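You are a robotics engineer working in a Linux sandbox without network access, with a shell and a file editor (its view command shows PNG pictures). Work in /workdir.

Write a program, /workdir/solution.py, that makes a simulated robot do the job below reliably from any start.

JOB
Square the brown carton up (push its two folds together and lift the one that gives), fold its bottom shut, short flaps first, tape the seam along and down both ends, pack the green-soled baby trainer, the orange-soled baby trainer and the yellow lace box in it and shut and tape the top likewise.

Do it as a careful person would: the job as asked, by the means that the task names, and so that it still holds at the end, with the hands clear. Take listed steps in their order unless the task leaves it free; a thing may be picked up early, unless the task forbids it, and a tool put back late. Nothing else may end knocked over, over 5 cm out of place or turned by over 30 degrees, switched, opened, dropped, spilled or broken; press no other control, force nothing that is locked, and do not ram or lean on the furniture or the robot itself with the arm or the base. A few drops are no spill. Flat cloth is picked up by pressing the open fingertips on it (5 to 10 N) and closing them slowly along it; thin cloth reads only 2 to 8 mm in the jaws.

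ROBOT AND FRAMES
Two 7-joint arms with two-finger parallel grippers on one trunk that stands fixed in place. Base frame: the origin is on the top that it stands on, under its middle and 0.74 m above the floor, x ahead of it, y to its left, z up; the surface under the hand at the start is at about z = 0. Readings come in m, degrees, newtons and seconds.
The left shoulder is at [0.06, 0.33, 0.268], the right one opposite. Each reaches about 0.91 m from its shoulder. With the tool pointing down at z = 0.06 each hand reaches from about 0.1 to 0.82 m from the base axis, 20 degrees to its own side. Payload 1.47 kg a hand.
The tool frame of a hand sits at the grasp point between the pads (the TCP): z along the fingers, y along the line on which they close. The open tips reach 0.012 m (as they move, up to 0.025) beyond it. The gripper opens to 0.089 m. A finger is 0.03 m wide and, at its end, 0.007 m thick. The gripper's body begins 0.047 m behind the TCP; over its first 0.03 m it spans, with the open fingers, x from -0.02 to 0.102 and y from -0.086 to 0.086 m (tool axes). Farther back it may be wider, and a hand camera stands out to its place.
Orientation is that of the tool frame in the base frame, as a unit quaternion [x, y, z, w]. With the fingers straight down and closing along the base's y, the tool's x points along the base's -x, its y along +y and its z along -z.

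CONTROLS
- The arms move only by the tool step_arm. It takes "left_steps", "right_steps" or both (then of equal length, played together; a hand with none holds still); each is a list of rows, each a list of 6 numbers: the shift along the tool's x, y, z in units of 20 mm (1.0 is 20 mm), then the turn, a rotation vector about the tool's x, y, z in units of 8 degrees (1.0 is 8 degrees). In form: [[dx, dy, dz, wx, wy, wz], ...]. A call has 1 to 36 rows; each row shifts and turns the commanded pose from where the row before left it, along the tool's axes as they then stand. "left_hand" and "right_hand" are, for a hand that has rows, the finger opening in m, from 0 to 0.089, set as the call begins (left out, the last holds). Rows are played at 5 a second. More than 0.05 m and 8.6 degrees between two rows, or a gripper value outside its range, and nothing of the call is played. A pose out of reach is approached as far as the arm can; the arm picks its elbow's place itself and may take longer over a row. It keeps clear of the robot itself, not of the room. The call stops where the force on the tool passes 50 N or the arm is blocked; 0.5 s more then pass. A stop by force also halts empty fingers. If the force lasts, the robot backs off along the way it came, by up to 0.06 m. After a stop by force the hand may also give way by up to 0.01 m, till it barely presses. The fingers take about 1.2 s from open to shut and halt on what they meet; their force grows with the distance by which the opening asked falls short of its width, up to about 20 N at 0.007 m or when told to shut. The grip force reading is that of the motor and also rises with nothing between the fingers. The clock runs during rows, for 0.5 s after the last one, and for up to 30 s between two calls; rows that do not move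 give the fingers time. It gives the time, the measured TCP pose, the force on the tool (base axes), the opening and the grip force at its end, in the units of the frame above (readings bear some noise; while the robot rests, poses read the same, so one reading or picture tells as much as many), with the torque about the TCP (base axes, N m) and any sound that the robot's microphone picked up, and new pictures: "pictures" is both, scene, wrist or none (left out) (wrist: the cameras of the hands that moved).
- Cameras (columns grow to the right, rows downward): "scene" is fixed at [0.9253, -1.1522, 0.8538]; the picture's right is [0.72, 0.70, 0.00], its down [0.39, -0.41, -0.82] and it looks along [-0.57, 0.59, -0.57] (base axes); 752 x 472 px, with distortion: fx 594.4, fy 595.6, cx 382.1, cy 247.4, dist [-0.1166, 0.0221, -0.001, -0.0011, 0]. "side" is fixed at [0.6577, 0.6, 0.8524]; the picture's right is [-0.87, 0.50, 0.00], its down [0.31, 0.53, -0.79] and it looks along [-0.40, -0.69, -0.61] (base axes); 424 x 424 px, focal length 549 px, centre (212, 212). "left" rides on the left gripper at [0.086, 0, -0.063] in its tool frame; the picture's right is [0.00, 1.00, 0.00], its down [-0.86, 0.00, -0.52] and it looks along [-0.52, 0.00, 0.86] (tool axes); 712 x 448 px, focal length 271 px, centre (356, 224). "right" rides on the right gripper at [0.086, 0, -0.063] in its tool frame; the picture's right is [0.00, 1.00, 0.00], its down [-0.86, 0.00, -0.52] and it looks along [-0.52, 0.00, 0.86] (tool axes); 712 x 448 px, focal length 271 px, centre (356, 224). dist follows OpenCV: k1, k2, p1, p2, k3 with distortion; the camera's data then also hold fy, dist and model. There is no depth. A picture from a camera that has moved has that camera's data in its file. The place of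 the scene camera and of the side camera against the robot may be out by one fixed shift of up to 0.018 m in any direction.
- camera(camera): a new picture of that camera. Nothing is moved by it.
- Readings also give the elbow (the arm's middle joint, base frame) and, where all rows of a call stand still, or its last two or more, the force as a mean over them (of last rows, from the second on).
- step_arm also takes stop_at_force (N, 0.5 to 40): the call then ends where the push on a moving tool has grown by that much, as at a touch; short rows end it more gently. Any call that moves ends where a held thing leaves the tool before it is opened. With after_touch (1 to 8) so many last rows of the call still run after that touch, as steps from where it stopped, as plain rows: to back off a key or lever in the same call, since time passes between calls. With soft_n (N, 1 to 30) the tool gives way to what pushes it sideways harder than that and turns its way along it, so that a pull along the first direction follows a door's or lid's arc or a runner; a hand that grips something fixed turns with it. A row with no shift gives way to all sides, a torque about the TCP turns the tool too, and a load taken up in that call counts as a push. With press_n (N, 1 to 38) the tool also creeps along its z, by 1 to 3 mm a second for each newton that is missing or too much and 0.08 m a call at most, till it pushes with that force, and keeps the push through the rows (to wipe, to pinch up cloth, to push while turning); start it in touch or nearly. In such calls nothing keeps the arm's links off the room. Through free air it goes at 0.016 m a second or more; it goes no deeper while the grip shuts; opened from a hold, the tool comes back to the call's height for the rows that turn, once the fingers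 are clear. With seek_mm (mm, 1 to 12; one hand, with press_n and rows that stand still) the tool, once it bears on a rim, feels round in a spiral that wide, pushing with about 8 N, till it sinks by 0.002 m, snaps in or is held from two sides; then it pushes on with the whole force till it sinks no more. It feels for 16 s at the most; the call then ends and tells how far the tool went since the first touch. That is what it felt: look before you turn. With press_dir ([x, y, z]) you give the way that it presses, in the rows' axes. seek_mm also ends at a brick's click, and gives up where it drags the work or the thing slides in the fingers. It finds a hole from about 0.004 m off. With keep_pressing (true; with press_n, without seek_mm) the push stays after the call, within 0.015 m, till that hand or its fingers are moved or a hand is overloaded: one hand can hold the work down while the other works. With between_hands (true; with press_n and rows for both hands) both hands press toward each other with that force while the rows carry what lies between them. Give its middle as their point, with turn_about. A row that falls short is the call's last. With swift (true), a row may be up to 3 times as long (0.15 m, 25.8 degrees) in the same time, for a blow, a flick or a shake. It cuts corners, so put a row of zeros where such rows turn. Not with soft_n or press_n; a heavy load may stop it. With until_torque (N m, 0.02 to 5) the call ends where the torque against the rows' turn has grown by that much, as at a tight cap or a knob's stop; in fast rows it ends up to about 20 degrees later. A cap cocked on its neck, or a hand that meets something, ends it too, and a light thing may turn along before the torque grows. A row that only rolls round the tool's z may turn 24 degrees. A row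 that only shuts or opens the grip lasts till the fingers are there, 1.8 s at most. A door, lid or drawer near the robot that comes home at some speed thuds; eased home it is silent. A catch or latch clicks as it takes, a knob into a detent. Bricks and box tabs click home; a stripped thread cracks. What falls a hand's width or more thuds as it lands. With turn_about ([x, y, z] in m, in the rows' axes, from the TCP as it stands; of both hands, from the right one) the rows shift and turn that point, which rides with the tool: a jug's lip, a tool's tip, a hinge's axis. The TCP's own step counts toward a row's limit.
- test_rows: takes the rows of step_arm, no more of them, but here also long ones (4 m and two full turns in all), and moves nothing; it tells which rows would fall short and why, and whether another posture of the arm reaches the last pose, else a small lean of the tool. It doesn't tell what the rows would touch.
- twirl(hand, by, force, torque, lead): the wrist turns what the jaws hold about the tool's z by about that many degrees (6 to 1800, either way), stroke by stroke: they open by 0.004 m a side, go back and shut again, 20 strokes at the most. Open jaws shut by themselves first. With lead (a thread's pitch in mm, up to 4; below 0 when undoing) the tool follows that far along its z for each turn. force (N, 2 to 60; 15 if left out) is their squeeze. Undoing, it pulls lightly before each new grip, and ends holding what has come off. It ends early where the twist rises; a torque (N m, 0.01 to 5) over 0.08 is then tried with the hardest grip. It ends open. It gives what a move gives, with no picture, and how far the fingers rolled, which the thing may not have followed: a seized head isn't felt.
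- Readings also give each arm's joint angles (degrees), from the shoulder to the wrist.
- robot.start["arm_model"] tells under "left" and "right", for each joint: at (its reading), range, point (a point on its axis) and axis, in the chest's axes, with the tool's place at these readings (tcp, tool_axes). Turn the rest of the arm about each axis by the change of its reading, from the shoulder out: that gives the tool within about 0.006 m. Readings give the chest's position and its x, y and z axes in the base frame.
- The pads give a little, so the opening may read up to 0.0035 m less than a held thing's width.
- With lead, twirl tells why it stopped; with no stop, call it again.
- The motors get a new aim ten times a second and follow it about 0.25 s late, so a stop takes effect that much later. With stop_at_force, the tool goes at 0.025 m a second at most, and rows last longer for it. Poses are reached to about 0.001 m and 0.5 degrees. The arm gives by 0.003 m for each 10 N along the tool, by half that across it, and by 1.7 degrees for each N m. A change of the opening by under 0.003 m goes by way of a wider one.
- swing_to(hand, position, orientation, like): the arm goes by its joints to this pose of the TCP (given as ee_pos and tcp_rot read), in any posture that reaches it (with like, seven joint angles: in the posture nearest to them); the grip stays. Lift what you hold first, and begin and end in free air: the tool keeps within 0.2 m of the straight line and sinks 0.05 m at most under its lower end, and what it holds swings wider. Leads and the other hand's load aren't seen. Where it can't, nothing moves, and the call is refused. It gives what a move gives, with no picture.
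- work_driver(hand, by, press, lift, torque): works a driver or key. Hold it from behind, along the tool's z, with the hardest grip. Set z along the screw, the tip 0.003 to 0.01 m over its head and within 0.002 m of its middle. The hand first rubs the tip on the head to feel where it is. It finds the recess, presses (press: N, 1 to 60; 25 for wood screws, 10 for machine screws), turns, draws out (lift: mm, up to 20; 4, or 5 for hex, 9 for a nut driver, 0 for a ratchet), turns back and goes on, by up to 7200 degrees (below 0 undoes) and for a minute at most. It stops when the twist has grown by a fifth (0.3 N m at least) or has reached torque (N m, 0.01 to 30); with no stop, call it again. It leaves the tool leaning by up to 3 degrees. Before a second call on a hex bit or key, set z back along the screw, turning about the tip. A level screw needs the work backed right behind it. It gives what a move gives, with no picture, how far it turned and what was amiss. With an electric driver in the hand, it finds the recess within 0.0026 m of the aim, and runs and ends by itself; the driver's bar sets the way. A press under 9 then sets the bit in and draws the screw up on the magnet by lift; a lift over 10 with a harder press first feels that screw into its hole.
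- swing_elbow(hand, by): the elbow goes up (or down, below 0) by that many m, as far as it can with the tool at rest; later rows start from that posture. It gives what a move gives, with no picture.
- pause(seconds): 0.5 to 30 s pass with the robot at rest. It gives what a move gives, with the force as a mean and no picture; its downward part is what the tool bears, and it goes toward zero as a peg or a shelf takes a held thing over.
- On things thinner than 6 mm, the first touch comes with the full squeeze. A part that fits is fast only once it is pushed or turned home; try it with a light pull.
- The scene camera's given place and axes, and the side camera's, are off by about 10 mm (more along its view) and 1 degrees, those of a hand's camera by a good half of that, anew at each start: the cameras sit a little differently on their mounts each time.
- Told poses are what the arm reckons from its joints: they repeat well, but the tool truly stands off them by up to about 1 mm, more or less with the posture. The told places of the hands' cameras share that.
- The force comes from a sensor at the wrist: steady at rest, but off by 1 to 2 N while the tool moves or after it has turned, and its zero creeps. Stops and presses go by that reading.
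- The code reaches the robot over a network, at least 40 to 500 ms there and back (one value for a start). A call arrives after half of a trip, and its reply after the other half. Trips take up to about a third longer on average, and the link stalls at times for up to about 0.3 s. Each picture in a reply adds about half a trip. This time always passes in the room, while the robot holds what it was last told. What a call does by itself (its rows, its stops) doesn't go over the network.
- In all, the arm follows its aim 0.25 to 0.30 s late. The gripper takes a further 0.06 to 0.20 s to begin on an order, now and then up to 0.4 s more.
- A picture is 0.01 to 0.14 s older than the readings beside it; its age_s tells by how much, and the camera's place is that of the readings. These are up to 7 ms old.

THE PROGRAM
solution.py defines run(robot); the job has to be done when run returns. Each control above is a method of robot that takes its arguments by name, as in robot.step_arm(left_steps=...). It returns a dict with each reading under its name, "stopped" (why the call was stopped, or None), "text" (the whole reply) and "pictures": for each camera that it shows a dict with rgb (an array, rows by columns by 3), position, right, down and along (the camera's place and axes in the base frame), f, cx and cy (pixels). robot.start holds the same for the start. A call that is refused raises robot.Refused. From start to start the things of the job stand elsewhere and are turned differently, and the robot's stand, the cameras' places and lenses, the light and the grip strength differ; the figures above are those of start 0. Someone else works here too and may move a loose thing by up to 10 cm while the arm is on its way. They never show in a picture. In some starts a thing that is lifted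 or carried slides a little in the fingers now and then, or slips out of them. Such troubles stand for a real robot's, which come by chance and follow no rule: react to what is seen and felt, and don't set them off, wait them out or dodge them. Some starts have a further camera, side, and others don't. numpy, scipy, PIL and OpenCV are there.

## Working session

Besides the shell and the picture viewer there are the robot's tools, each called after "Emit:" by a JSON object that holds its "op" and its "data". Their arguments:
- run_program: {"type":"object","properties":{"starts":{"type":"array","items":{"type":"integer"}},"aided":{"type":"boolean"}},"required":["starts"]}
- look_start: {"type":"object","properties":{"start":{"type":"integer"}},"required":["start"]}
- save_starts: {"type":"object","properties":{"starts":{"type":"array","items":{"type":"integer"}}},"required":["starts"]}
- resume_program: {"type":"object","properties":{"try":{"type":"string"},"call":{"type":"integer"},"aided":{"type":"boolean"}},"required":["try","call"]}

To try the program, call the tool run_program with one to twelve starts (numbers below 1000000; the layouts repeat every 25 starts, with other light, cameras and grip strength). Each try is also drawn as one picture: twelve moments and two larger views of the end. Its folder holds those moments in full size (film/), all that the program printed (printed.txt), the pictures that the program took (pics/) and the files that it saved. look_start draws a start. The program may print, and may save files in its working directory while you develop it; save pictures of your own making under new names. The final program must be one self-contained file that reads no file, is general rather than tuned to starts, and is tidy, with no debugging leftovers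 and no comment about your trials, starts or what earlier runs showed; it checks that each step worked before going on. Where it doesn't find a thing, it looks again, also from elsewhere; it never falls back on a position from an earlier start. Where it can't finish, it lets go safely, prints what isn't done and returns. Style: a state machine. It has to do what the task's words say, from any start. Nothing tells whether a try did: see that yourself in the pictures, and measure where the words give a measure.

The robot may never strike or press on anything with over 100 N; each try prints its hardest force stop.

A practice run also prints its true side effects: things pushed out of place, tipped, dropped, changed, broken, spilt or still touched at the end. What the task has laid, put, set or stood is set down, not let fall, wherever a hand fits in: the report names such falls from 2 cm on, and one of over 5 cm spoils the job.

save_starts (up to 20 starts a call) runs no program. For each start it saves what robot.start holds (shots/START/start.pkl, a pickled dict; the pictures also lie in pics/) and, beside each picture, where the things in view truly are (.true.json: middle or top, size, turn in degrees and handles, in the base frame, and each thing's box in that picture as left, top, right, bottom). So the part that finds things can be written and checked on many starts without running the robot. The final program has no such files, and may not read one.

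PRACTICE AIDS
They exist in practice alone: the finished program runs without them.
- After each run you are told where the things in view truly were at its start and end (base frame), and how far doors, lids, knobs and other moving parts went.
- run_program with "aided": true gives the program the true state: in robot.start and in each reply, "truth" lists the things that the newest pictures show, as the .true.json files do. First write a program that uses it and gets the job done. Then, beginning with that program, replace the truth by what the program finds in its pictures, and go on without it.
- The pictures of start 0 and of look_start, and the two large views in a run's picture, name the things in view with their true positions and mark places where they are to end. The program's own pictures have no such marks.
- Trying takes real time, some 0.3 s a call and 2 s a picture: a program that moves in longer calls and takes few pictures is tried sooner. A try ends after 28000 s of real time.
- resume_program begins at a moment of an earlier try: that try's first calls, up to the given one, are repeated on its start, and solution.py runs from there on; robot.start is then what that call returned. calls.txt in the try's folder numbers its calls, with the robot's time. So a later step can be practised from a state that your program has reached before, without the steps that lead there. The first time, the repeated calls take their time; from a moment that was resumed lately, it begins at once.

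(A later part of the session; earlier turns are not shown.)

```bash
cd /workdir && cat dev/xlib.py dev/hook.py dev/s1.py mk last
```

```text
import json, pickle, time
import numpy as np
import cv2
from scipy.spatial.transform import Rotation as Rot
np.set_printoptions(precision=4, suppress=True, linewidth=200)
A = np.array
import builtins
def print(*a):
    if LOG:
        with open('log.txt', 'a') as f: builtins.print(*a, file=f)
    else: builtins.print(*a)
LOG = False
def unit(v):
    v = A(v, float); return v / np.linalg.norm(v)
def pose(p=(0, 0, 0), R=None):
    T = np.eye(4); T[:3, 3] = p
    if R is not None: T[:3, :3] = R
    return T
def rot(axis, deg):
    if isinstance(axis, str): axis = np.eye(3)['xyz'.index(axis)]
    return Rot.from_rotvec(unit(axis) * np.radians(deg)).as_matrix()
def axes(z, x):
    z = unit(z); x = A(x, float); x = unit(x - z * (x @ z))
    return np.column_stack([x, np.cross(z, x), z])
def down(cam_deg):
    return axes([0, 0, -1], [np.cos(np.radians(cam_deg)), np.sin(np.radians(cam_deg)), 0])
def about(point, axis, deg):
    R = rot(axis, deg); p = A(point, float)
    return pose(p - R @ p, R)
inv = np.linalg.inv
def gap(a, b):
    return np.linalg.norm(a[:3, 3] - b[:3, 3]), np.degrees(Rot.from_matrix(a[:3, :3].T @ b[:3, :3]).magnitude())
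def blend(a, b, s):
    w = Rot.from_matrix(a[:3, :3].T @ b[:3, :3]).as_rotvec()
    return pose(a[:3, 3] * (1 - s) + b[:3, 3] * s, a[:3, :3] @ Rot.from_rotvec(w * s).as_matrix())
CAM = pose([0.086, 0, -0.063], np.column_stack([[0, 1, 0], unit([-0.8557, 0, -0.5175]), unit([-0.5175, 0, 0.8557])]))
def look_pose(eye, target, up):
    z = unit(A(target, float) - A(eye, float)); d = -A(up, float); d = unit(d - z * (d @ z))
    return pose(eye, np.column_stack([np.cross(d, z), d, z])) @ inv(CAM)
class Kin:
    def __init__(s, m, chest):
        s.q0 = A(m['at']); s.pt = A(m['point']) + chest; s.ax = A([unit(a) for a in m['axis']])
        s.lim = A(m['range'])
        U, _, V = np.linalg.svd(A(m['tool_axes']).T)
        s.T0 = pose(A(m['tcp']) + chest, U @ V)
        s.K = A([[[0, -a[2], a[1]], [a[2], 0, -a[0]], [-a[1], a[0], 0]] for a in s.ax]); s.KK = s.K @ s.K
    def fk(s, q):
        d = np.radians(A(q) - s.q0); R = np.eye(3); p = np.zeros(3); pts = np.empty((7, 3)); axs = np.empty((7, 3))
        Rs = np.eye(3) + np.sin(d)[:, None, None] * s.K + (1 - np.cos(d))[:, None, None] * s.KK
        for i in range(7):
            pts[i] = R @ s.pt[i] + p; axs[i] = R @ s.ax[i]
            R = R @ Rs[i]; p = pts[i] - R @ s.pt[i]
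        return pose(p, R) @ s.T0, pts, axs
    def ik(s, T, q, it=60):
        q = A(q, float)
        for _ in range(it):
            C, pts, axs = s.fk(q)
            e = np.r_[T[:3, 3] - C[:3, 3], 0.3 * Rot.from_matrix(T[:3, :3] @ C[:3, :3].T).as_rotvec()]
            if np.linalg.norm(e) < 3e-4: return q, True
            J = np.vstack([np.cross(axs, C[:3, 3] - pts).T, 0.3 * axs.T])
            for k in range(2):
                dq = np.degrees(J.T @ np.linalg.solve(J @ J.T + 1e-4 * np.eye(6), e))
                bad = ((q <= s.lim[:, 0] + 1) & (dq < 0)) | ((q >= s.lim[:, 1] - 1) & (dq > 0))
                if not bad.any(): break
                J[:, bad] = 0
            q = np.clip(q + dq * min(1, 20 / (np.abs(dq).max() + 1e-9)), s.lim[:, 0] + 1, s.lim[:, 1] - 1)
        return q, False
class Rig:
    def __init__(s, robot):
        s.r = robot; s.last = robot.start; s.n = 0; s.truth = {}; s.cmd = {h: s.at(h) for h in ('left', 'right')}
        s.note(robot.start)
        global LOG; LOG = True
    def note(s, rep):
        if 'left_ee_pos' in rep: s.last = rep
        for t in rep.get('truth', []) or []: s.truth[t['name']] = t
        return rep
    def at(s, h):
        return pose(s.last[h + '_ee_pos'], Rot.from_quat(s.last[h + '_tcp_rot']).as_matrix())
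    def q(s, h): return A(s.last[h + '_joint angles'])
    def F(s, h): return A(s.last[h + '_ft_force'])
    def show(s, tag, hs=('left', 'right')):
        L = s.last
        extra = [l for l in L['text'].split('\n') if not l.startswith(('left_', 'right_', 'chest', 'time', 'hardest press', 'stops so far', 'stopped in')) and 'joints allow' not in l]
        print(f"[{s.n}] {tag} t={L['time']}", *[f"| {h[0]} p={A(L[h+'_ee_pos'])} F={L[h+'_ft_force']} M={L[h+'_torque']} w={L[h+'_width']} g={L[h+'_finger_force']}" for h in hs], 'STOP:' + str(L['stopped']) if L['stopped'] else '', ' / '.join(extra)[:300])
    def rows(s, cur, path):
        out = []
        for T in path:
            D = inv(cur) @ T
            out.append([float(v) for v in np.r_[D[:3, 3] / 0.02, np.degrees(Rot.from_matrix(D[:3, :3]).as_rotvec()) / 8]])
            cur = T
        return out
    def move(s, left=None, right=None, step=0.03, turn=7.5, lw=None, rw=None, hold=0, tag='', **kw):
        way = {h: ([w] if isinstance(w, np.ndarray) and w.ndim == 2 else list(w)) for h, w in (('left', left), ('right', right)) if w is not None}
        cur = {h: s.cmd[h] for h in way}; path = {h: [] for h in way}
        for i in range(max(len(w) for w in way.values())):
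            nxt = {h: w[min(i, len(w) - 1)] for h, w in way.items()}
            n = max(1, *[int(np.ceil(max(gap(cur[h], nxt[h])[0] / step, gap(cur[h], nxt[h])[1] / turn))) for h in way])
            for h in way: path[h] += [blend(cur[h], nxt[h], (k + 1) / n) for k in range(n)]
            cur = nxt
        for h in way: path[h] += [path[h][-1]] * hold
        N = len(next(iter(path.values())))
        for i in range(0, N, 36):
            a = dict(kw)
            if i + 36 < N: a.pop('pictures', None)
            for h in way: a[h + '_steps'] = s.rows(s.cmd[h], path[h][i:i + 36])
            if lw is not None: a['left_hand'] = lw
            if rw is not None: a['right_hand'] = rw
            rep = s.note(s.r.step_arm(**a)); s.n += 1
            s.show(tag, way)
            bad = rep['stopped'] or 'out of reach' in rep['text']
            for h in way: s.cmd[h] = s.at(h) if bad or 'press_n' in kw or 'soft_n' in kw else path[h][i:i + 36][-1]
            if bad: break
        return rep
    def go(s, h, w, width=None, **kw):
        return s.move(**{h: w, h[0] + 'w': width}, **kw)
    def grip(s, h, w, **kw):
        return s.go(h, s.cmd[h], w, tag='grip', **kw)
    def shift(s, h, d, **kw):
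        return s.go(h, pose(d) @ s.cmd[h], **kw)
    def swing(s, h, T, like=None):
        a = dict(hand=h, position=[float(v) for v in T[:3, 3]], orientation=[float(v) for v in Rot.from_matrix(T[:3, :3]).as_quat()])
        if like is not None: a['like'] = [float(v) for v in like]
        rep = s.note(s.r.swing_to(**a)); s.n += 1; s.show('swing', [h]); s.cmd[h] = T; return rep
    def cam(s, c):
        rep = s.note(s.r.camera(camera=c)); s.n += 1
        return rep['pictures'][c]
    def state(s, cams=('scene',)):
        s.truth = {}
        for c in cams: s.cam(c)
        o = []
        for n, t in s.truth.items():
            if 'now' in t: o.append(f"{''.join(w[0] for w in n.split()[2:])}={t['now']:.0f}")
        print('   TRUTH', *sorted(o), *[f"| {n[:9]} {t.get('centre', t.get('top'))} y{t['yaw']} t{t.get('tilt')}" for n, t in s.truth.items() if n in ('brown carton', 'red tape gun', 'brown carton inside')])
def arm_caps(kin, q):
    T, p, a = kin.fk(q)
    up = unit(p[2] - p[1]); fa = a[4] * np.sign(a[4] @ (p[4] - p[3])); z = T[:3, 2]
    b = p[0] * [1, 1, 0]; a = a * -np.sign(b[1])
    k = p[4] - 0.3425 * fa
    return [(b, p[0], 0.05), (p[0], p[0] + 0.07 * a[1], 0.05), (p[0] + 0.075 * a[1], p[0] + 0.075 * a[1] + 0.11 * up, 0.046),
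            (p[0] + 0.07 * a[1] + 0.11 * up, p[0] + 0.15 * up, 0.046), (p[0] + 0.15 * up, p[0] + 0.21 * up, 0.046), (p[0] + 0.21 * up, p[3], 0.046),
            (p[3], p[3] - 0.065 * a[3], 0.046), (p[3] - 0.065 * a[3], k - 0.06 * a[3] + 0.07 * fa, 0.042), (k - 0.06 * a[3] + 0.07 * fa, k + 0.13 * fa, 0.042),
            (k + 0.13 * fa, k + 0.23 * fa, 0.042), (k + 0.23 * fa, k + 0.28 * fa + 0.05 * a[5], 0.04), (k + 0.28 * fa + 0.05 * a[5], p[4] + 0.05 * a[5], 0.04),
            (p[4] + 0.05 * a[5], p[4], 0.042), (p[4], p[6] - 0.085 * z, 0.042), (p[6] - 0.085 * z, p[6] + 0.03 * z, 0.042)]
def posture(g, h, T, q3=0):
    kin = KINS[h]; s = 1 if h == 'right' else -1
    w = T[:3, 3] - 0.247 * T[:3, 2] - kin.pt[0]
    az = np.degrees(np.arctan2(w[1], w[0])) * s
    best = None
    for q7 in (-120, 0, 120):
        for d3 in (0, -50, 50):
            for q5, q6 in ((0, 40), (90, 40), (-90, 40), (0, -40)):
                q, ok = kin.ik(T, [az - q3 - d3, -15, q3 + d3, 140, q5, q6, q7])
                if not ok: continue
                mid = kin.lim.mean(1); half = (kin.lim[:, 1] - kin.lim[:, 0]) / 2
                c = (((q - mid) / half) ** 4).sum() + ((q[2] - q3) / 100) ** 2
                if best is None or c < best[0]: best = (c, q)
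def swing(g, h, T, q3=0):
    q = posture(g, h, T, q3); print('   like', q)
    g.swing(h, T, q); print('   got ', g.q(h))
def model(s):
    return dict(at=[0] * 7, range=[[-175, 175], [-116, 118], [-175, 175], [-3, 181], [-175, 175], [-95, 178], [-175, 175]],
        point=[[x, -0.33 * s, z] for x, z in ((.06, .268), (.06, .268), (.06, .561), (.1125, .561), (.035, .9035), (.035, .9035), (-.041, 1.0005))],
        axis=[[0, 0, s], [0, 1, 0]] * 3 + [[0, 0, s]], tcp=[-.041, -0.33 * s, 1.1504], tool_axes=[[-1, 0, 0], [0, -1, 0], [0, 0, 1]])
KINS = {'right': Kin(model(1), 0), 'left': Kin(model(-1), 0)}
def pt(T, *p): return (T @ np.r_[A(p).ravel(), 1])[:3]
def up(T, z): return pose([0, 0, z]) @ T
def tip(p, R, d=0.025): return pose(A(p) - d * R[:, 2], R)
def brief(g, tag=''):
    L = g.last; o = []
    th = {t['name']: t for t in L.get('truth', [])}
    for n, t in th.items():
        if 'now' in t and n not in ('brown carton right wall', 'brown carton back wall'): o.append(f"{''.join(w[0] for w in n.split()[2:])}={t['now']:.0f}")
    c = th.get('brown carton')
    f = lambda v, k=1: ','.join(f'{x * k:.1f}' for x in v)
    print(f"[{g.n}] {tag}", *[f"| {h[0]} {f(L[h+'_ee_pos'], 1000)} F {f(L[h+'_ft_force'])}" for h in ('left', 'right')], '|', *sorted(x for x in o if x[-2:] not in ('=0', '-0')), c and f"{c['centre']} y{c['yaw']} t{c['tilt']}", 'STOP' if L['stopped'] else '')
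def true(g, name): return [t for t in g.last['truth'] if t['name'] == name][0]
def take_gun(g, G, gx=-0.118, cam=0):
    H = G @ pose([gx, -0.012, 0.034], down(cam))
    g.grip('right', 0.05)
    swing(g, 'right', up(H, 0.25))
    g.go('right', H, hold=2); print(g.q('right'))
    g.grip('right', 0)
    path = []
    for a in range(5, 91, 5):
        p = pt(about([0.151, 0, 0], 'y', a), gx, -0.012, 0.029)
        path.append(G @ pose(p + [0, 0, 0.005 + 0.002], down(cam)))
    g.go('right', path, step=0.015, hold=3); print(true(g, 'red tape gun'), g.q('right'))
    g.shift('right', [0, 0, 0.05], step=0.01, hold=4, pictures='wrist'); print(true(g, 'red tape gun'))
def gun_pose(roller, travel, lean, L=0.262, off=-0.032):
    """tool pose: roller centre at roller, travel direction, handle leaning toward travel."""
    t = unit(travel); l = np.radians(lean); z = -(np.sin(l) * t + np.cos(l) * A([0, 0, 1.0]))
    gy = -np.cos(l) * t + np.sin(l) * A([0, 0, 1.0])
    y = -gy
    return pose(A(roller) - L * z - off * gy, np.column_stack([np.cross(y, z), y, z]))
def gun_grip(gx=-0.112, beta=60, z=0.030):
    b = np.radians(beta); return pose([gx, -0.012, z], axes([np.sin(b), 0, -np.cos(b)], [np.cos(b), 0, np.sin(b)]))
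def gun_at(roller, travel, lean):
    t = unit(travel); l = np.radians(lean); Z = A([0, 0, 1.0])
    x = -(np.sin(l) * t + np.cos(l) * Z); y = -np.cos(l) * t + np.sin(l) * Z
    return pose(roller, np.column_stack([x, y, np.cross(x, y)])) @ pose([-0.139, 0.044, -0.029])
def take2(g, G, H):
    g.grip('right', 0.05)
    swing(g, 'right', up(G @ H, 0.15))
    g.go('right', G @ H, hold=2); print(g.q('right'))
    g.grip('right', 0)
    g.go('right', [up(G @ about([0.151, 0, 0], 'y', a) @ H, 0.001) for a in range(5, 91, 5)], hold=3); print(true(g, 'red tape gun'), g.q('right'))
    g.shift('right', [0, 0, 0.05], step=0.01, hold=4); print(true(g, 'red tape gun'), pt(g.at('right') @ inv(H), 0, 0, 0.029))
def quiet(g):
    sh = g.show; g.show = lambda *a: sh(*a) if g.last['stopped'] or 'reach' in g.last['text'] or 'sound' in g.last['text'] or 'heard' in g.last['text'] else None
def squeeze_pose(c, s, half, roll, tilt=15):
    """s=+1 left, -1 right; c carton centre; roll about world y of camera from up"""
    t = np.radians(tilt); R = axes([0, -s * np.cos(t), -np.sin(t)], [0, 0, 1])
    T = pose(A([0, s * half, 0]) - 0.021 * R[:, 2] - 0.015 * R[:, 0], R)
    return pose(c, rot('y', roll)) @ T
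LIMITS = A([[-175, 175], [-116, 118], [-175, 175], [-3, 181], [-175, 175], [-95, 178], [-175, 175]], float)
def spin(axis, a):
    c, s = np.cos(a), np.sin(a); R = np.zeros(np.shape(a) + (3, 3)); i, j = (axis + 1) % 3, (axis + 2) % 3
    R[..., axis, axis] = 1; R[..., i, i] = R[..., j, j] = c; R[..., j, i] = s; R[..., i, j] = -s
    return R
def chain(link, r, *pts):
    out = []
    for a, b in zip(pts, pts[1:]):
        n = int(np.ceil(np.linalg.norm(A(a) - b) / (0.9 * r)))
        out += [(link, *(A(a) + (A(b) - a) * k / n), r) for k in range(n)]
    return out + [(link, *pts[-1], r)]
class Arm:
    STEP = A([[0, 0, 0], [0, 0, 0], [0, 0, 0], [.0525, 0, .293], [-.0775, 0, .3425], [0, 0, 0], [-.076, 0, .2469]])
    BALLS = A(chain(0, .052, (0, 0, -.22), (0, 0, 0)) + chain(2, .046, (0, .075, 0), (0, .072, .11), (0, 0, .15), (0, 0, .21)) + chain(3, .046, (.026, 0, .25), (.0525, 0, .293))
              + chain(4, .043, (0, -.065, 0), (-.0775, -.06, .07), (-.0775, 0, .13), (-.0775, 0, .23)) + chain(5, .038, (0, .025, -.088), (0, .05, -.0625), (0, .05, 0))
              + chain(6, .042, (0, 0, 0), (-.076, 0, .012), (-.076, 0, .09))
              + [(7, 0, y, z, r) for y, z, r in ((.015, -.115, .037), (-.015, -.115, .037), (.022, -.075, .032), (-.022, -.075, .032))]
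              + [(7, .038, 0, -.095, .024), (7, -.088, 0, -.072, .02), (7, -.06, 0, -.098, .015)])
    def __init__(s, side):
        s.side = side; s.S = A([.06, .33 * side, .268]); s.sign = A([-side, 1] * 3 + [-side], float)
        s.link = s.BALLS[:, 0].astype(int); s.c = s.BALLS[:, 1:4] * [1, -side, 1]; s.r = s.BALLS[:, 4]
        s.pairs = np.nonzero((s.link[:, None] <= 2) & (s.link[None] >= 5) | (s.link[:, None] == 0) & (s.link[None] >= 3) | (s.link[:, None] == 2) & (s.link[None] == 4) & (s.c[None, :, 2] > .15) | (s.link[:, None] == 4) & (s.link[None] == 7))
    def frames(s, Q):
        Q = np.radians(np.atleast_2d(Q)) * s.sign; R = [np.tile(np.eye(3), (len(Q), 1, 1))]; P = [np.tile(s.S, (len(Q), 1))]
        for i in range(7):
            P.append(P[-1] + R[-1] @ s.STEP[i]); R.append(R[-1] @ spin(1 if i % 2 else 2, Q[:, i]))
        return np.stack(R, 1), np.stack(P, 1)
    def tool(s, q):
        R, P = s.frames(q); return pose(P[0, 7], R[0, 7] * [-1, -1, 1])
    def balls(s, Q):
        R, P = s.frames(Q); return P[:, s.link] + np.einsum('nkij,kj->nki', R[:, s.link], s.c)
    def own(s, B):
        i, j = s.pairs; return (np.linalg.norm(B[:, i] - B[:, j], axis=2) - s.r[i] - s.r[j]).min(1)
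    def solve(s, T, rolls=np.arange(-174, 175, 3.0)):
< truncated lines 250-260 >
...[:, 2, 0]), q4, q5, q6, q7])
        Q = np.vstack([Q, Q * [1, -1, 1, 1, 1, 1, 1] + [np.pi, 0, np.pi, 0, 0, 0, 0]])
        Q = (np.degrees(Q) * s.sign + 178) % 360 - 178
        return Q[((Q > LIMITS[:, 0]) & (Q < LIMITS[:, 1])).all(1)]
ARMS = {'left': Arm(1), 'right': Arm(-1)}
def room(B, r, xf=0.33):
    x, y, z = B[..., 0], B[..., 1], B[..., 2]
    leaf = np.maximum(np.maximum((xf + 0.506 * z - x) * 0.892, z - 0.265), np.abs(y + 0.17) - 0.26)
    d = np.minimum(np.minimum(z - 0.02, 0.62 - x), np.minimum(leaf, np.hypot(x, y) - 0.03))
    return (d - r).min(-1)
def options(h, T, xf=0.33):
    a = ARMS[h]; Q = a.solve(T)
    if not len(Q): return Q, Q[:, 0], Q[:, 0], Q[:, 0]
    B = a.balls(Q); k = a.link > 0
    return Q, a.own(B), room(B[:, k], a.r[k], xf), np.minimum(Q - LIMITS[:, 0], LIMITS[:, 1] - Q).min(1)
def best(h, T, near=None, xf=0.33):
    Q, o, w, m = options(h, T, xf)
    if not len(Q): return None
    c = np.maximum(0, 0.03 - o) ** 2 * 4000 + np.maximum(0, 0.04 - w) ** 2 * 2000 + np.maximum(0, 25 - m) ** 2 / 200 + (Q[:, 2] / 150) ** 2 + (Q[:, 4] / 150) ** 2
    if near is not None: c = c + ((Q - near) ** 2).sum(1) / 3000
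    i = c.argmin(); return Q[i].round(0), round(o[i], 3), round(w[i], 3)
def swing(g, h, T, near=None):
    q = best(h, T, near); g.swing(h, T, q[0]); print('   swing', h, *q, 'off', np.abs(g.q(h) - q[0]).max().round(0))
def clamp_pose(c, s, half, roll, tilt=5):
    t = np.radians(tilt); R = axes([0, -s * np.sin(t), -np.cos(t)], [0, s, 0])
    return pose(c, rot('y', roll)) @ pose(A([0, s * half, 0]) - 0.022 * R[:, 2] + 0.015 * R[:, 0], R)
def track(h, path, xf=0.33, show=True):
    st = []
    for T in path:
        Q, o, w, m = options(h, T, xf)
        if not len(Q): print('no ik'); return None
        c = np.maximum(0, 0.06 - o) ** 2 * 4000 + np.maximum(0, 0.03 - w) ** 2 * 2000 + np.maximum(0, 25 - m) ** 2 / 200 + (Q[:, 2] / 200) ** 2 + (Q[:, 4] / 200) ** 2
        if st:
            D = ((Q[:, None] - st[-1][0][None]) ** 2).sum(2) / 500 + st[-1][1]; st.append((Q, c + D.min(1), D.argmin(1), o, w, m))
        else: st.append((Q, c, None, o, w, m))
    i = st[-1][1].argmin(); out = []
    for Q, c, b, o, w, m in st[::-1]:
        out.append(np.r_[Q[i], o[i], w[i], m[i]]); i = b[i] if b is not None else 0
    out = A(out[::-1])
    if show: print(h[0], *[out[k, :7].round().astype(int) for k in (0, len(out) // 2, -1)], out[:, 7:].min(0).round(3), 'jump', np.abs(np.diff(out[:, :7], axis=0)).max().round())
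    return out[:, :7]
def tumble(g, pivot_x, yc, pin, plan, y2=None, squeeze=0.0035):
    def P(s, half, th, roll, px, lift, y=yc, tilt=22):
        return clamp_pose(A([px, y, lift]) + rot('y', th) @ [-pin[0], 0, pin[1]], s, half, roll, tilt)
    both = lambda f: dict(left=f(1), right=f(-1))
    for h, s in (('left', 1), ('right', -1)):
        T = up(P(s, 0.14, 0, 10, pivot_x, 0), 0.04)
        if gap(g.cmd[h], T)[1] > 30: g.grip(h, 0); swing(g, h, T)
        else: g.go(h, T, 0)
    g.move(**both(lambda s: P(s, 0.128, 0, 10, pivot_x, 0)))
    g.move(**both(lambda s: P(s, 0.105, 0, 10, pivot_x, 0)), step=0.002, stop_at_force=4); brief(g, 'touch')
    half = (g.at('left')[1, 3] - P(1, 0, 0, 10, 0, 0)[1, 3] - g.at('right')[1, 3] + P(-1, 0, 0, 10, 0, 0)[1, 3]) / 2; print(half); half -= squeeze
    g.move(**both(lambda s: P(s, half, 0, 10, pivot_x, 0)), hold=2); brief(g, 'squeeze')
    cur = A([0, 10, pivot_x, 0, yc])
    for nxt in plan:
        nxt = A(nxt); way = [cur + (nxt - cur) * k / 6 for k in range(1, 7)]; cur = nxt
        g.move(**both(lambda s: [P(s, half, *w) for w in way]), step=0.01, turn=4); brief(g, nxt)
        pass
    print(g.q('left'), g.q('right'))
    for k in range(2): g.move(**both(lambda s: P(s, 0.14, *cur)), step=0.003)
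    brief(g, 'free'); g.cam('side')
def room(B, r, xf=0.33):
    x, y, z = B[..., 0], B[..., 1], B[..., 2]
    leaf = np.maximum(np.maximum((xf + 0.506 * z - x) * 0.892, z - 0.265), np.abs(y + 0.17) - 0.26)
    leaf = np.where(z - 0.265 > -0.506 * (x - xf - 0.134), np.maximum(leaf, np.hypot(x - xf - 0.134, z - 0.265)), leaf)
    d = np.minimum(np.minimum(np.minimum(z, 0.52 - y), 0.62 - x), np.minimum(leaf, np.hypot(x, y) - 0.02))
    return (d - r).min(-1)
def follow(a, Q, path):
    Q = np.atleast_2d(A(Q, float)); out = []; err = np.zeros(len(Q))
    for T in path:
        for it in range(3):
            R, P = a.frames(Q)
            ax = np.stack([R[:, i + 1, :, 1 if i % 2 else 2] * a.sign[i] for i in range(7)], 1)
            J = np.concatenate([np.cross(ax, P[:, 7:] - P[:, 1:]), 0.3 * ax], 2)
            E = (T[:3, :3] * [-1, -1, 1]) @ R[:, 7].transpose(0, 2, 1)
            e = np.c_[T[:3, 3] - P[:, 7], 0.15 * (E[:, [2, 0, 1], [1, 2, 0]] - E[:, [1, 2, 0], [2, 0, 1]])]
            Q = Q + np.degrees(J @ np.linalg.solve(J.transpose(0, 2, 1) @ J + 1e-5 * np.eye(6), e[..., None]))[..., 0] * (0.5 if it == 0 else 1)
        err = np.maximum(err, np.linalg.norm(e, axis=1)); out.append(Q)
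    return np.stack(out, 1), err
def dense(way, step=0.02, turn=5):
    out = [way[0]]
    for a, b in zip(way, way[1:]):
        n = max(1, int(np.ceil(max(gap(a, b)[0] / step, gap(a, b)[1] / turn)))); out += [blend(a, b, (k + 1) / n) for k in range(n)]
    return out
def plan(h, way, near=None, xf=0.33, Q=None, show=True):
    a = ARMS[h]; path = dense(way)
    if Q is None: Q = a.solve(path[0], np.arange(-170, 171, 6.0))
    if not len(Q): print('no ik'); return None
    Q, err = follow(a, Q, path); n, m = Q.shape[:2]; B = a.balls(Q.reshape(-1, 7)); k = a.link > 0
    o = a.own(B).reshape(n, m).min(1); w = room(B[:, k], a.r[k], xf).reshape(n, m).min(1)
    lim = np.minimum(Q - LIMITS[:, 0], LIMITS[:, 1] - Q).min((1, 2)); jump = np.abs(np.diff(Q, axis=1, prepend=Q[:, :1])).max((1, 2))
    c = np.maximum(0, 0.07 - o) ** 2 * 4000 + np.maximum(0, 0.03 - w) ** 2 * 3000 + np.maximum(0, 25 - lim) ** 2 / 100 + ((Q[:, :, 2] / 200) ** 2 + (Q[:, :, 4] / 200) ** 2).mean(1) + (jump / 25) ** 2 + (err > 0.01) * 100
    if near is not None: c = c + ((Q[:, 0] - near) ** 2).sum(1) / 30000
    i = c.argmin()
    if show: print('  ', h[0], *[Q[i, k].round().astype(int) for k in (0, -1)], f'own {o[i]:.3f} room {w[i]:.3f} lim {lim[i]:.0f} jump {jump[i]:.0f} cost {c[i]:.1f}')
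    return Q[i]
def start(g, h, way, **kw):
    Q = plan(h, way, g.q(h), **kw); g.swing(h, way[0], Q[0])
def tumble(g, pivot_x, yc, pin, steps, r0=-15, squeeze=0.0035, w=0.02):
    def P(s, half, th, roll, px, lift, y=yc, tilt=20):
        return clamp_pose(A([px, y, lift]) + rot('y', th) @ [-pin[0], 0, pin[1]], s, half, roll, tilt)
    both = lambda f: dict(left=f(1), right=f(-1))
    for h, s in (('left', 1), ('right', -1)):
        g.grip(h, w); start(g, h, [up(P(s, 0.135, 0, r0, pivot_x, 0), 0.06), P(s, 0.135, 0, r0, pivot_x, 0)] + [P(s, 0.114, *k) for k in steps] + [P(s, 0.135, *steps[-1])])
    g.move(**both(lambda s: P(s, 0.128, 0, r0, pivot_x, 0)))
    g.move(**both(lambda s: P(s, 0.105, 0, r0, pivot_x, 0)), step=0.002, stop_at_force=4); brief(g, 'touch')
    half = (g.at('left')[1, 3] - P(1, 0, 0, 10, 0, 0)[1, 3] - g.at('right')[1, 3] + P(-1, 0, 0, 10, 0, 0)[1, 3]) / 2; print(half); half -= squeeze
    g.move(**both(lambda s: P(s, half, 0, r0, pivot_x, 0)), hold=2); brief(g, 'squeeze')
    cur = A([0, r0, pivot_x, 0, yc])
    for nxt in steps:
        nxt = A(nxt); way = [cur + (nxt - cur) * k / 6 for k in range(1, 7)]; cur = nxt
        g.move(**both(lambda s: [P(s, half, *w) for w in way]), step=0.01, turn=4); brief(g, nxt)
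    print(g.q('left'), g.q('right'))
    for k in range(2): g.move(**both(lambda s: P(s, 0.135, *cur)), step=0.003)
    brief(g, 'free'); g.cam('side')
GUN_BALLS = A([(.139, -.044, z, .013) for z in (.01, .029, .048)] + [(.105, -.015, z, .018) for z in (.012, .044)] + [(.035 + .032 * np.cos(a), .015 + .032 * np.sin(a), z, .024) for a in np.arange(8) * np.pi / 4 for z in (.016, .042)] + [(x, -.012, .029, .02) for x in (-.035, -.07, -.105, -.135)])
def carried(T, b): return np.c_[b[:, :3] @ T[:3, :3].T + T[:3, 3], b[:, 3]]
def body(h, q): return np.c_[ARMS[h].balls(q)[0], ARMS[h].r]
def apart(B, r, O): return (np.linalg.norm(B[..., None, :] - O[:, :3], axis=-1) - r[:, None] - O[:, 3]).min((-1, -2))
def plan(h, way, near=None, xf=0.33, Q=None, show=True, O=None):
    a = ARMS[h]; path = dense(way)
    if Q is None: Q = a.solve(path[0], np.arange(-170, 171, 6.0))
    if not len(Q): print('no ik'); return None
    Q, err = follow(a, Q, path); n, m = Q.shape[:2]; B = a.balls(Q.reshape(-1, 7)); k = a.link > 0
    o = a.own(B).reshape(n, m).min(1); w = room(B[:, k], a.r[k], xf).reshape(n, m).min(1)
    d = np.ones(n) if O is None else A([apart(b[np.unique(np.linspace(0, m - 1, 6).astype(int))][:, k], a.r[k], O).min() for b in B.reshape(n, m, -1, 3)])
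    lim = np.minimum(Q - LIMITS[:, 0], LIMITS[:, 1] - Q).min((1, 2)); jump = np.abs(np.diff(Q, axis=1, prepend=Q[:, :1])).max((1, 2))
    c = np.maximum(0, 0.07 - o) ** 2 * 4000 + np.maximum(0, 0.03 - w) ** 2 * 3000 + np.maximum(0, 0.05 - d) ** 2 * 3000 + np.maximum(0, 25 - lim) ** 2 / 100 + ((Q[:, :, 2] / 200) ** 2 + (Q[:, :, 4] / 200) ** 2).mean(1) + (jump / 25) ** 2 + (err > 0.01) * 100
    if near is not None: c = c + ((Q[:, 0] - near) ** 2).sum(1) / 30000
    i = c.argmin()
    if show: print('  ', h[0], *[Q[i, k].round().astype(int) for k in (0, -1)], f'own {o[i]:.3f} room {w[i]:.3f} other {d[i]:.3f} lim {lim[i]:.0f} jump {jump[i]:.0f} cost {c[i]:.1f}')
    return Q[i]
def gunlog(g, X, Y):
    H = gun_grip()
    def show(tag, hs):
        L = g.last; G = g.at('right') @ inv(H)
        print(g.n, tag, 'roller', (pt(G, .139, -.044, .029) - [X, Y, 0]) * 1000 // 1, L['right_ft_force'], L['right_torque'], 'L', L['left_ft_force'], [l[:60] for l in L['text'].split('\n') if 'heard' in l or 'reach' in l], (L['stopped'] or '')[:80])
    g.show = show
def others(g, h):
    o = 'left' if h == 'right' else 'right'
    return np.vstack([body(o, g.q(o))] + ([carried(g.at('right') @ inv(gun_grip()), GUN_BALLS)] if o == 'right' else []))
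def safe(g, h, way, width=None, **kw):
    way = [way] if isinstance(way, np.ndarray) else way
    plan(h, [g.cmd[h]] + way, Q=g.q(h)[None], O=others(g, h)); return g.go(h, way, width, **kw)
def roller_pose(X, Y, y, z, lean, F=(0, 0)):
    G = gun_at([X, Y + y, z], [0, -1, 0], lean); T = G @ gun_grip(); f = A([0, *F]); w = A([0, 0, -4.2]); p = T[:3, 3]
    M = np.cross(pt(G, .139, -.044, .029) - p, f) + np.cross(pt(G, .03, 0.01, .029) - p, w); f = f + w
    d = 0.00015 * (f + T[:3, 2] * (f @ T[:3, 2]))
    return pose(p - d, Rot.from_rotvec(-np.radians(1.7) * M).as_matrix() @ T[:3, :3])


# ======== dev only
import builtins, pickle, base64, time, traceback, json
np.set_printoptions(precision=3, suppress=True, linewidth=220)
def log(*a):
    with open('log.txt', 'a') as f: builtins.print(*a, file=f)
def fmt(v, k=1, n=0): return ','.join(f'{x * k:.{n}f}' for x in v)
class Spy:
    def __init__(s, robot):
        s.r = robot; s.start = robot.start; s.Refused = robot.Refused; s.truth = {}; s.fresh = {}; s.t = robot.start['time']; s.npic = 0; s.note(robot.start)
        global SPY; SPY = s
    def note(s, rep):
        s.t = rep.get('time', s.t)
        if rep.get('truth'):
            s.fresh = {t['name']: t for t in rep['truth']}; s.truth.update(s.fresh)
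    def brief(s):
        o = [f"{''.join(w[0] for w in n.split()[2:])}={t['now']:.0f}" for n, t in s.fresh.items() if 'now' in t and abs(t['now']) > 2.5 and n not in ('brown carton right wall', 'brown carton back wall')]
        c = s.fresh.get('brown carton')
        return ' '.join(sorted(o)) + (f" C {fmt(c['centre'], 1000)} y{c['yaw']:.0f} t{c['tilt']}" if c else '')
    def __getattr__(s, name):
        def call(**a):
            try: rep = getattr(s.r, name)(**a)
            except s.Refused as e: log(f'  {s.t:.0f} REFUSED {name} {e}'); raise
            s.note(rep)
            if name in ('step_arm', 'swing_to'):
                hs = [a['hand']] if name == 'swing_to' else [h for h in HANDS if h + '_steps' in a]
                odd = [l[:260] for l in rep['text'].split('\n') if 'heard' in l or 'reach' in l] + ([rep['stopped'][:110]] if rep['stopped'] else [])
                if name == 'swing_to':
                    off = np.abs(np.array(rep[hs[0] + '_joint angles']) - a['like']).max()
                    if off > 6: odd.append(f'off {off:.0f}')
                if odd or (VERBOSE and name == 'step_arm'):
                    log(f'  {s.t:.0f}', name[:5], *[f"{h[0]} {fmt(rep[h + '_ee_pos'], 1000)} F {fmt(rep[h + '_ft_force'])} w{rep[h + '_width'] * 1000:.0f} |" for h in hs], s.brief(), *odd)
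            return rep
        return call
_rate = Rig.rate
def rate(self, hand, path, touching=(), partner=None, starts=None):
    c, Q = _rate(self, hand, path, touching, partner, starts)
    if Q is not None and c > (1.5 if VERBOSE else 4) and traceback.extract_stack()[-2].name == 'ready':
        log(f'    plan {hand[0]} cost {c:.1f} q {fmt(Q[0])} -> {fmt(Q[-1])} own/room/mut', fmt([d.min() for d in self.clearance(hand, Q, partner, touching)], 1000), f'lim {self.arms[hand].spare_travel(Q).min():.0f}')
    return c, Q
Rig.rate = rate
VERBOSE = 1
HAND_CAMERA = shift(0.086, 0, -0.063) @ turn(Y, -31.16) @ turn(Z, 90)
def viewing(eye, target, heading):
    z = np.subtract(target, eye); z = z / norm(z); y = -np.array([cos(heading), sin(heading), 0]); y -= z * (y @ z); y /= norm(y)
    T = shift(eye); T[:3, :3] = np.column_stack([np.cross(y, z), y, z]); return T @ inv(HAND_CAMERA)
SURVEY = {LEFT: [((0.40, 0.25, 0.46), (0.22, 0.22, 0), 0), ((0.26, 0.04, 0.46), (0.24, 0.1, 0), -80), ((0.17, 0.08, 0.48), (0.3, 0.05, 0), -160), ((0.36, 0.05, 0.50), (0.15, -0.05, 0), 0)],
          RIGHT: [((0.40, -0.25, 0.46), (0.22, -0.22, 0), 0), ((0.26, -0.04, 0.46), (0.24, -0.1, 0), 80), ((0.17, -0.12, 0.48), (0.33, -0.15, 0), 160), ((0.3, -0.62, 0.46), (0.18, -0.58, 0), -40)]}
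def run(robot):
    rig = Rig(Spy(robot))
    rig.obstacles['unseen'] = [Block(BASE, (0.15, 1), (-1, 1), (0, 0.28)), Block(BASE, (-1, -0.08), (-1, 1), (0, 0.28))]
    for hand in HANDS:
        rig.rest(OTHER[hand])
        for v in SURVEY[hand]:
            t = time.time(); rig.ready({hand: [viewing(*v)]}); p = rig.robot.camera(camera=hand)['pictures'][hand]; log(hand, fmt(rig.joints(hand)), round(time.time() - t, 1), SPY.t)
    log({k: v for k, v in p.items() if k != 'rgb'})
    json.dump(SPY.truth, open('truth.json', 'w'))
#!/bin/bash
# ./mk            final program;  ./mk a b ..  program + dev/hook.py + dev/a.py + dev/b.py
cd /workdir; cat src/*.py $( [ $# -gt 0 ] && echo dev/hook.py; for a in "$@"; do echo dev/$a.py; done) > solution.py; python3 -m py_compile solution.py
#!/bin/bash
# usage: last [scale] [cols] [pattern]  : log of newest run and montage of its pictures
cd /workdir; d=$(ls -d runs/* | tail -1); echo $d; cut -c1-${W:-230} $d/log.txt | tail -${N:-60}
python3 mont.py tmp/m.png ${2:-3} ${1:-0.7} $(ls $d/pics/*${3}.png | grep -v /000_ | tail -${P:-12})
```

```bash
cd /workdir && for e in e4 e5 e11 e13 e14 e15 e16 e17; do echo "## $e"; cat dev/$e.py; done; cat vt.py lay.py
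```

```text
## e4
def run(robot):
    g = Rig(robot)
    C = pose([0.243, -0.01, 0], rot('z', -90))
    LA = C @ tip([-0.125, 0, 0.0005], down(180), 0.024)
    g.go('left', pose([0.24, 0.1, 0.2], down(0)), 0.03)
    g.go('left', up(LA, 0.2)); print(g.q('left'))
    g.go('left', up(LA, 0.01))
    g.go('left', LA, step=0.003)
    RB = lambda a, d=0: C @ tip([0.11 + 0.15 * np.cos(np.radians(a)) + 0.015 + d, 0, 0.15 * np.sin(np.radians(a)) - 0.004], down(0), 0.024)
    g.grip('right', 0.03)
    swing(g, 'right', up(RB(2, 0.06), 0.3))
    g.go('right', RB(2, 0.06))
    g.go('right', RB(2, 0.004), step=0.01)
    g.show = lambda *a: None
    g.cam('side'); g.cam('left')
    ang = lambda: [t['now'] for t in g.last['truth'] if t['name'] == 'brown carton left wall'][0]
    for k in range(14):
        d = - k * 0.003
        g.go('right', RB(2, d), hold=2); brief(g, ang())
        if g.F('right')[1] < -38 or ang() > 8: break
    for a in [2.5, 3, 3.5, 4, 5, 6, 8, 10, 13, 16, 20, 25, 30]:
        g.go('right', RB(a, d), step=0.004, hold=4); brief(g, (a, ang()))
        if g.F('right')[1] < -45: break
    g.cam('left'); g.cam('right')
## e5
def run(robot):
    g = Rig(robot)
    sh = g.show; g.show = lambda *a: sh(*a) if g.last['stopped'] or 'reach' in g.last['text'] else None
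    C = pose([0.246, -0.07, 0], rot('z', -90))
    LA = C @ tip([-0.125, 0, 0.001], down(180), 0.024)
    B = lambda a: A([0.11 + 0.15 * np.cos(np.radians(a)), 0, 0.15 * np.sin(np.radians(a)) - 0.012])
    RB = lambda a, d=0: C @ about(B(a), 'y', max(0, a - 90) * 0) @ tip(B(a) + [0.015 + d, 0, 0], down(0), 0.024)
    g.cam('side'); g.cam('left')
    ang = lambda: true(g, 'brown carton left wall')['now']
    g.move(left=LA, right=RB(31, 0.0), step=0.005); brief(g, 'pushed')
    a0 = 30
    for top in (60, 90, 105, 120):
        if top == 90:
            L = C @ tip([-0.118, 0, 0.005], rot('y', -45) @ down(90))
            g.go('left', [pose([0, 0.05, 0]) @ LA, pose([0, 0.08, 0.2]) @ LA, pose([0, 0.03, 0.17]) @ L], 0)
            g.go('left', [pose([0, 0.01, 0.01]) @ L, L]); print(g.q('left'))
        g.go('right', [RB(a, 0.002) for a in np.linspace(a0, top, 12)], step=0.005, hold=5); brief(g, top)
        g.cam('side'); g.cam('left')
        for a in range(top, top - 60, -5):
            g.go('right', RB(a, 0.006), step=0.005); 
            if ang() > a + 3: break
        brief(g, 'released')
        g.note(robot.pause(seconds=10)); brief(g, 'later'); a0 = ang() - 3
    g.cam('side')
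## e11
def run(robot):
    g = Rig(robot); quiet(g); g.cam('side')
    g.shift('left', [0.03, 0, 0.2])
    y = -0.02
    tumble(g, 0.248 + 0.121, -0.104, (0.115, 0.132), [(2, -13, 0.33, 0.008, y), (30, 15, 0.3, 0.008, y), (65, 50, 0.18, 0.008, y), (67, 50, 0.18, 0, y), (90, 30, 0.14, 0, y)])
## e13
def run(robot):
    g = Rig(robot); quiet(g); g.cam('side')
    C = pose([0.221, -0.0205, 0.164], rot('z', -3.6))
    def S(s, a, r=0.055, off=0.004):
        a = np.radians(a); p = A([0, s * (0.11 - r * np.sin(a) + off * np.cos(a)), r * np.cos(a) + off * np.sin(a)])
        return clamp_pose(pt(C, p), s, 0, 8, 12)
    both = lambda f: dict(left=f(1), right=f(-1))
    g.move(**both(lambda s: up(g.cmd['left' if s > 0 else 'right'], 0.15)))
    for h, s in (('left', 1), ('right', -1)): start(g, h, [S(s, 0, 0.12, 0.015), S(s, 0, 0.055, 0.015), S(s, 50), S(s, 130)])
    g.move(**both(lambda s: S(s, 0, 0.055, 0.015)))
    a0 = 0
    for top in (30, 60, 90, 105, 130):
        g.move(**both(lambda s: [S(s, a) for a in np.arange(a0, top + 1, 5)]), hold=3); brief(g, top)
        g.move(**both(lambda s: [S(s, a) for a in np.arange(top, max(top - 81, -6), -5)]), hold=3); brief(g, 'released'); a0 = max(top - 80, -5); g.cam('side')
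    g.note(robot.pause(seconds=20)); brief(g, 'later')
## e14
def run(robot):
    g = Rig(robot); quiet(g); g.cam('side')
    C = pose([0.2225, -0.021, 0.168], rot('z', -3.3))
    def L(s, a, r=0.055, off=0.004):
        a = np.radians(a); p = A([s * (0.075 - r * np.sin(a) + off * np.cos(a)), s * 0.02, r * np.cos(a) + off * np.sin(a)])
        R = rot('y', s * 10) @ axes([0, -s * 0.45, -0.89], [0, s, 0])
        return C @ pose(p - 0.0245 * R[:, 2] - 0.013 * R[:, 0] + [s * 0.007, 0, 0], R)
    both = lambda f: dict(left=f(1), right=f(-1))
    g.move(**both(lambda s: pose([0, s * 0.05, 0.08]) @ g.cmd['left' if s > 0 else 'right']), lw=0, rw=0)
    for h, s in (('left', 1), ('right', -1)): start(g, h, [pose([0, s * .05, 0]) @ L(s, 0, 0.12, 0.015), L(s, 0, 0.055, 0.015), L(s, 50), L(s, 85)])
    g.move(**both(lambda s: [L(s, 0, 0.1, 0.018), L(s, 0, 0.055, 0.018)]))
    for a0 in (0, 30, 55):
        g.move(**both(lambda s: [L(s, a) for a in np.arange(a0, a0 + 31, 5)]), hold=1); brief(g, a0 + 30)
    g.cam('side')
    g.move(**both(lambda s: [L(s, a) for a in np.arange(80, 10, -10)] + [pose([0, s * .12, 0]) @ L(s, 0, 0.13)])); brief(g, 'released'); g.cam('side')
    G = pose([0.241, -0.545, 0], rot('z', 13)); H = gun_grip()
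    way = [up(G @ H, 0.15), G @ H] + [up(G @ about([0.151, 0, 0], 'y', a) @ H, 0.001) for a in range(5, 91, 5)]; way.append(up(way[-1], 0.1))
    g.grip('right', 0.05); swing(g, 'right', pose([0.3, -0.45, 0.35], down(0))); start(g, 'right', way); g.go('right', way[1], hold=1); g.grip('right', 0); g.go('right', way[2:]); print(g.q('right'))
    K = lambda z: C @ tip([0, 0.07, 0.004 + z + 0.005], axes([0, -0.35, -0.94], [0, 1, 0]), 0.012)
    g.grip('left', 0.089); start(g, 'left', [K(0.1), K(0)]); g.go('left', K(0.02), step=0.005); brief(g); g.go('left', K(0.0), step=0.003); brief(g); g.cam('side')
## e15
def run(robot):
    g = Rig(robot); quiet(g); H = gun_grip(); X = 0.2205; Y = -0.0205
    g.shift('left', [0, 0, 0.12])
    K = lambda h: tip([X, Y - 0.045, 0.168 + h], axes([0, .2, -1], [0, -1, 0]), 0.012)
    g.swing('left', K(0.12), [-27, -17, 90, 112, 12, 79, -32]); print(g.q('left'))
    g.go('left', K(0.0), step=0.004, hold=2); g.cam('side'); brief(g)
    W = lambda y, z, lean, dx=0: gun_at([X+dx, Y+y, z], [0, -1, 0], lean)@H
    g.go('right', [W(-.3,.24,30,.14),W(.0,.18,30,.14),W(.15,.14,20,.12),W(.15,.13,5)], hold=2)
    g.cam('scene'); brief(g); print(true(g, 'red tape gun'), pt(g.at('right') @ inv(H), 0, 0, 0.029))
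    g.shift('right', [0, -0.04, 0], step=0.002, stop_at_force=3); g.cam('scene'); brief(g)
    g.shift('right', [0, -0.01, 0], step=0.002, hold=5, pictures='wrist'); g.cam('scene'); brief(g)
    for k in range(3):
        g.shift('right', [0, 0, 0.01], step=0.003, hold=3); g.cam('scene'); brief(g)
    g.shift('right', [0, 0.04, 0], step=0.003, hold=3, pictures='wrist'); g.cam('scene'); brief(g)
    print([t['name'] for t in g.last['truth']])
## e16
def run(robot):
    g = Rig(robot); H = gun_grip(); X = 0.2225; Y = -0.0215; gunlog(g, X, Y)
    g.shift('left', [0, 0, -0.010], step=0.003, hold=2); g.cam('scene'); brief(g)
    W = lambda y, z, lean, dx=0: gun_at([X+dx, Y+y, z], [0, -1, 0], lean)@H
    g.go('right', [W(.14, .12, 5), W(.114, .12, 5)], step=0.004, hold=2)
    g.go('right', W(.114, .16, 5), step=0.004)
    g.go('right', [W(.116, .17, 5), W(.113, .178, 5), W(.10, .181, 5)], step=0.003)
    g.go('right', W(.08, .181, 5), step=0.004, hold=2); g.cam('scene'); brief(g)
    g.shift('left', [0, 0, 0.03]); g.cam('scene'); brief(g); g.grip('left', 0)
    safe(g, 'left', [pose([0.115, 0.0, 0.23], down(-90)), pose([0.115, 0.08, 0.25], down(-90))]); g.cam('scene'); g.cam('left')
    g.go('right', W(-.01, .181, 20), step=0.008, hold=2); g.cam('scene'); g.cam('left'); brief(g)
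    g.go('right', W(-.1, .181, 50), step=0.008, turn=2, hold=2); g.cam('scene'); g.cam('left'); brief(g)
## e17
def run(robot):
    g = Rig(robot); H = gun_grip(); X = 0.2225; Y = -0.0215; gunlog(g, X, Y)
    W = lambda *a: roller_pose(X, Y, *a)
    g.shift('left', [0, -0.003, 0])
    g.go('right', W(-.1, .182, 72, (0, 4)), turn=2)
    g.go('right', [W(-.112, .182, 72, (0, 4)), W(-.122, .178, 72, (-2, 3)), W(-.131, .168, 72), W(-.13, .159, 72)], step=0.003, hold=3)
    for y in (-.126, -.123, -.121, -.119, -.117):
        g.go('right', W(y, .159, 72), step=0.004, hold=4)
        if g.F('right')[1] < -4: break
    g.cam('side'); brief(g)
    for z, d in ((.15, 0), (.14, 0), (.14, .0015), (.13, .0015), (.13, .003), (.12, .003), (.12, .004), (.11, .004)):
        g.go('right', W(y - d, z, 72), step=0.004, hold=4)
    g.cam('side'); brief(g)
    for y in (-.135, -.145, -.16, -.17, -.18, -.2, -.22): g.go('right', W(y, .11, 72), step=0.01, hold=2)
    g.go('right', W(-.25, .10, 65), step=0.01, hold=2); g.cam('side'); brief(g)
import json, numpy as np, cv2, glob
exec(open('/workdir/dev/xlib.py').read())
def load(p):
    p=p.replace('.png','')
    c=json.load(open(p+'.json')); c={k:(np.array(v) if isinstance(v,list) else v) for k,v in c.items()}
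    c['rgb']=cv2.imread(p+'.png')[:,:,::-1].copy(); return c
def proj(c,P):
    d=np.asarray(P,float)-c['position']; z=d@c['along']; x=d@c['right']/z; y=d@c['down']/z
    if 'dist' in c:
        k1,k2,p1,p2,k3=c['dist']; r=x*x+y*y; s=1+k1*r+k2*r*r+k3*r**3
        x,y=x*s+2*p1*x*y+p2*(r+2*x*x), y*s+p1*(r+2*y*y)+2*p2*x*y
    u=np.where(z>0,c['cx']+c['f']*x,-1e4); v=np.where(z>0,c['cy']+c.get('fy',c['f'])*y,-1e4)
    return np.stack([u,v],-1)-0.5
def ortho(c,T,xr,yr,res,grid=0.02):
    xs=np.arange(xr[0],xr[1],res); ys=np.arange(yr[1],yr[0],-res)
    X,Y=np.meshgrid(xs,ys); P=T[:3,3]+X[...,None]*T[:3,0]+Y[...,None]*T[:3,1]
    uv=proj(c,P).astype(np.float32)
    im=cv2.remap(c['rgb'],uv[...,0],uv[...,1],cv2.INTER_CUBIC)[:,:,::-1].copy()
    if grid:
        gx=np.arange(np.ceil(xr[0]/grid),xr[1]/grid)*grid; gy=np.arange(np.ceil(yr[0]/grid),yr[1]/grid)*grid
        for x in gx:
            u=int(round((x-xr[0])/res)); cv2.putText(im,f'{x*1000:.0f}',(u-10,10),0,0.35,(255,0,0),1)
            for y in gy:
                v=int(round((yr[1]-y)/res)); cv2.drawMarker(im,(u,v),(255,255,0),cv2.MARKER_CROSS,5,1)
        for y in gy:
            v=int(round((yr[1]-y)/res)); cv2.putText(im,f'{y*1000:.0f}',(0,v+4),0,0.35,(255,0,0),1)
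    return im
def ray(c,u,v):
    return unit(c['along']+(u+0.5-c['cx'])/c['f']*c['right']+(v+0.5-c['cy'])/c.get('fy',c['f'])*c['down'])
def hit(c,u,v,z=0):
    r=ray(c,u,v); return c['position']+r*(z-c['position'][2])/r[2]
def tri(obs):
    M=np.zeros((3,3)); b=np.zeros(3)
    for c,u,v in obs:
        r=ray(c,u,v); N=np.eye(3)-np.outer(r,r); M+=N; b+=N@c['position']
    return np.linalg.solve(M,b)
def draw_caps(im,c,caps,col=(0,0,255),sc=1):
    m=np.zeros(im.shape[:2],np.uint8)
    for a,b,r in caps:
        for s in np.linspace(0,1,12):
            p=a*(1-s)+b*s; d=unit(p-c['position']); R=axes(d,[0.3,0.2,1])
            if (p-c['position'])@c['along']<0.05: continue
            t=np.linspace(0,6.28,24); P=p+r*(np.outer(np.cos(t),R[:,0])+np.outer(np.sin(t),R[:,1]))
            cv2.fillConvexPoly(m,(proj(c,P)*sc).astype(np.int32),1)
    cs,_=cv2.findContours(m,cv2.RETR_LIST,cv2.CHAIN_APPROX_NONE); cv2.drawContours(im,cs,-1,col,1)
S0=pickle.load(open('/workdir/shots/9/start.pkl','rb'))
KIN={h:Kin(S0['arm_model'][h],A(S0['chest position'])) for h in ('left','right')}
from vt import *
def things(s):
    o={}
    for f in glob.glob(f'shots/{s}/pics/*.true.json'):
        for t in json.load(open(f))['things']: o[t['name']]=t
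    if 'brown carton' not in o:
        t=[v for k,v in o.items() if 'flap' in k and 'back' in k]
        if t:
            t=t[0]; a=A(t['axis'])*(-1 if 'top' in t['name'] else 1); yaw=np.degrees(np.arctan2(a[1],a[0]))
            o['brown carton']=dict(centre=list(np.round(A(t['pivot'])-rot('z',yaw)@[.15,.046*(1 if 'top' in t['name'] else -1),0],3)),yaw=round(yaw))
        else: o['brown carton']=dict(centre=[.126,-.095,0],yaw=-90.01)
    return o
def rect(c,yaw,sx,sy,off=0):
    T=pose([c[0],c[1],0],rot('z',yaw)); return A([pt(T,off+a*sx/2,b*sy/2,0)[:2] for a,b in((1,1),(1,-1),(-1,-1),(-1,1))])
if __name__=='__main__':
    im=np.full((850,1400,3),255,np.uint8); px=lambda P:np.int32(np.c_[(0.55-A(P)[:,1])*1000,(0.7-A(P)[:,0])*1000])
    for v in np.arange(-0.8,0.71,0.1):
        cv2.polylines(im,[px([[v,-1],[v,1]]),px([[-1,v],[1,v]])],False,(225,225,225)); cv2.putText(im,f'{v:.1f}',tuple(px([[v,0.55]])[0]),0,0.4,0); cv2.putText(im,f'{v:.1f}',tuple(px([[0.68,v]])[0]),0,0.4,0)
    for s in range(25):
        if s in(0,17): continue
        o=things(s)
        for n,col in(('leaflet',(0,0,255)),('notebook',(0,120,0)),('green-soled baby trainer',(0,220,0)),('orange-soled baby trainer',(0,150,255)),('yellow lace box',(0,220,220)),('red tape gun',(200,0,200))):
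            if n in o: t=o[n]; cv2.polylines(im,[px(rect(t['centre'],t['yaw'],*t['size'][:2]))],True,col)
        t=o['brown carton']; cv2.polylines(im,[px(rect(t['centre'],t['yaw'],.37,.243,.075))],True,(200,120,60))
        l=o.get('leaflet'); print(s,A(t['centre'][:2]),t['yaw'],l and (l['centre'][:2],l['yaw']),[n for n in o if 'carton' not in n and 'trainer' not in n and n not in('leaflet','notebook','yellow lace box','red tape gun')])
    for c,r in(((.06,.33),75),((.06,-.33),75),((0,0),45)): cv2.circle(im,tuple(px([c])[0]),r,0,2)
    cv2.imwrite('tmp/a.png',im)
```

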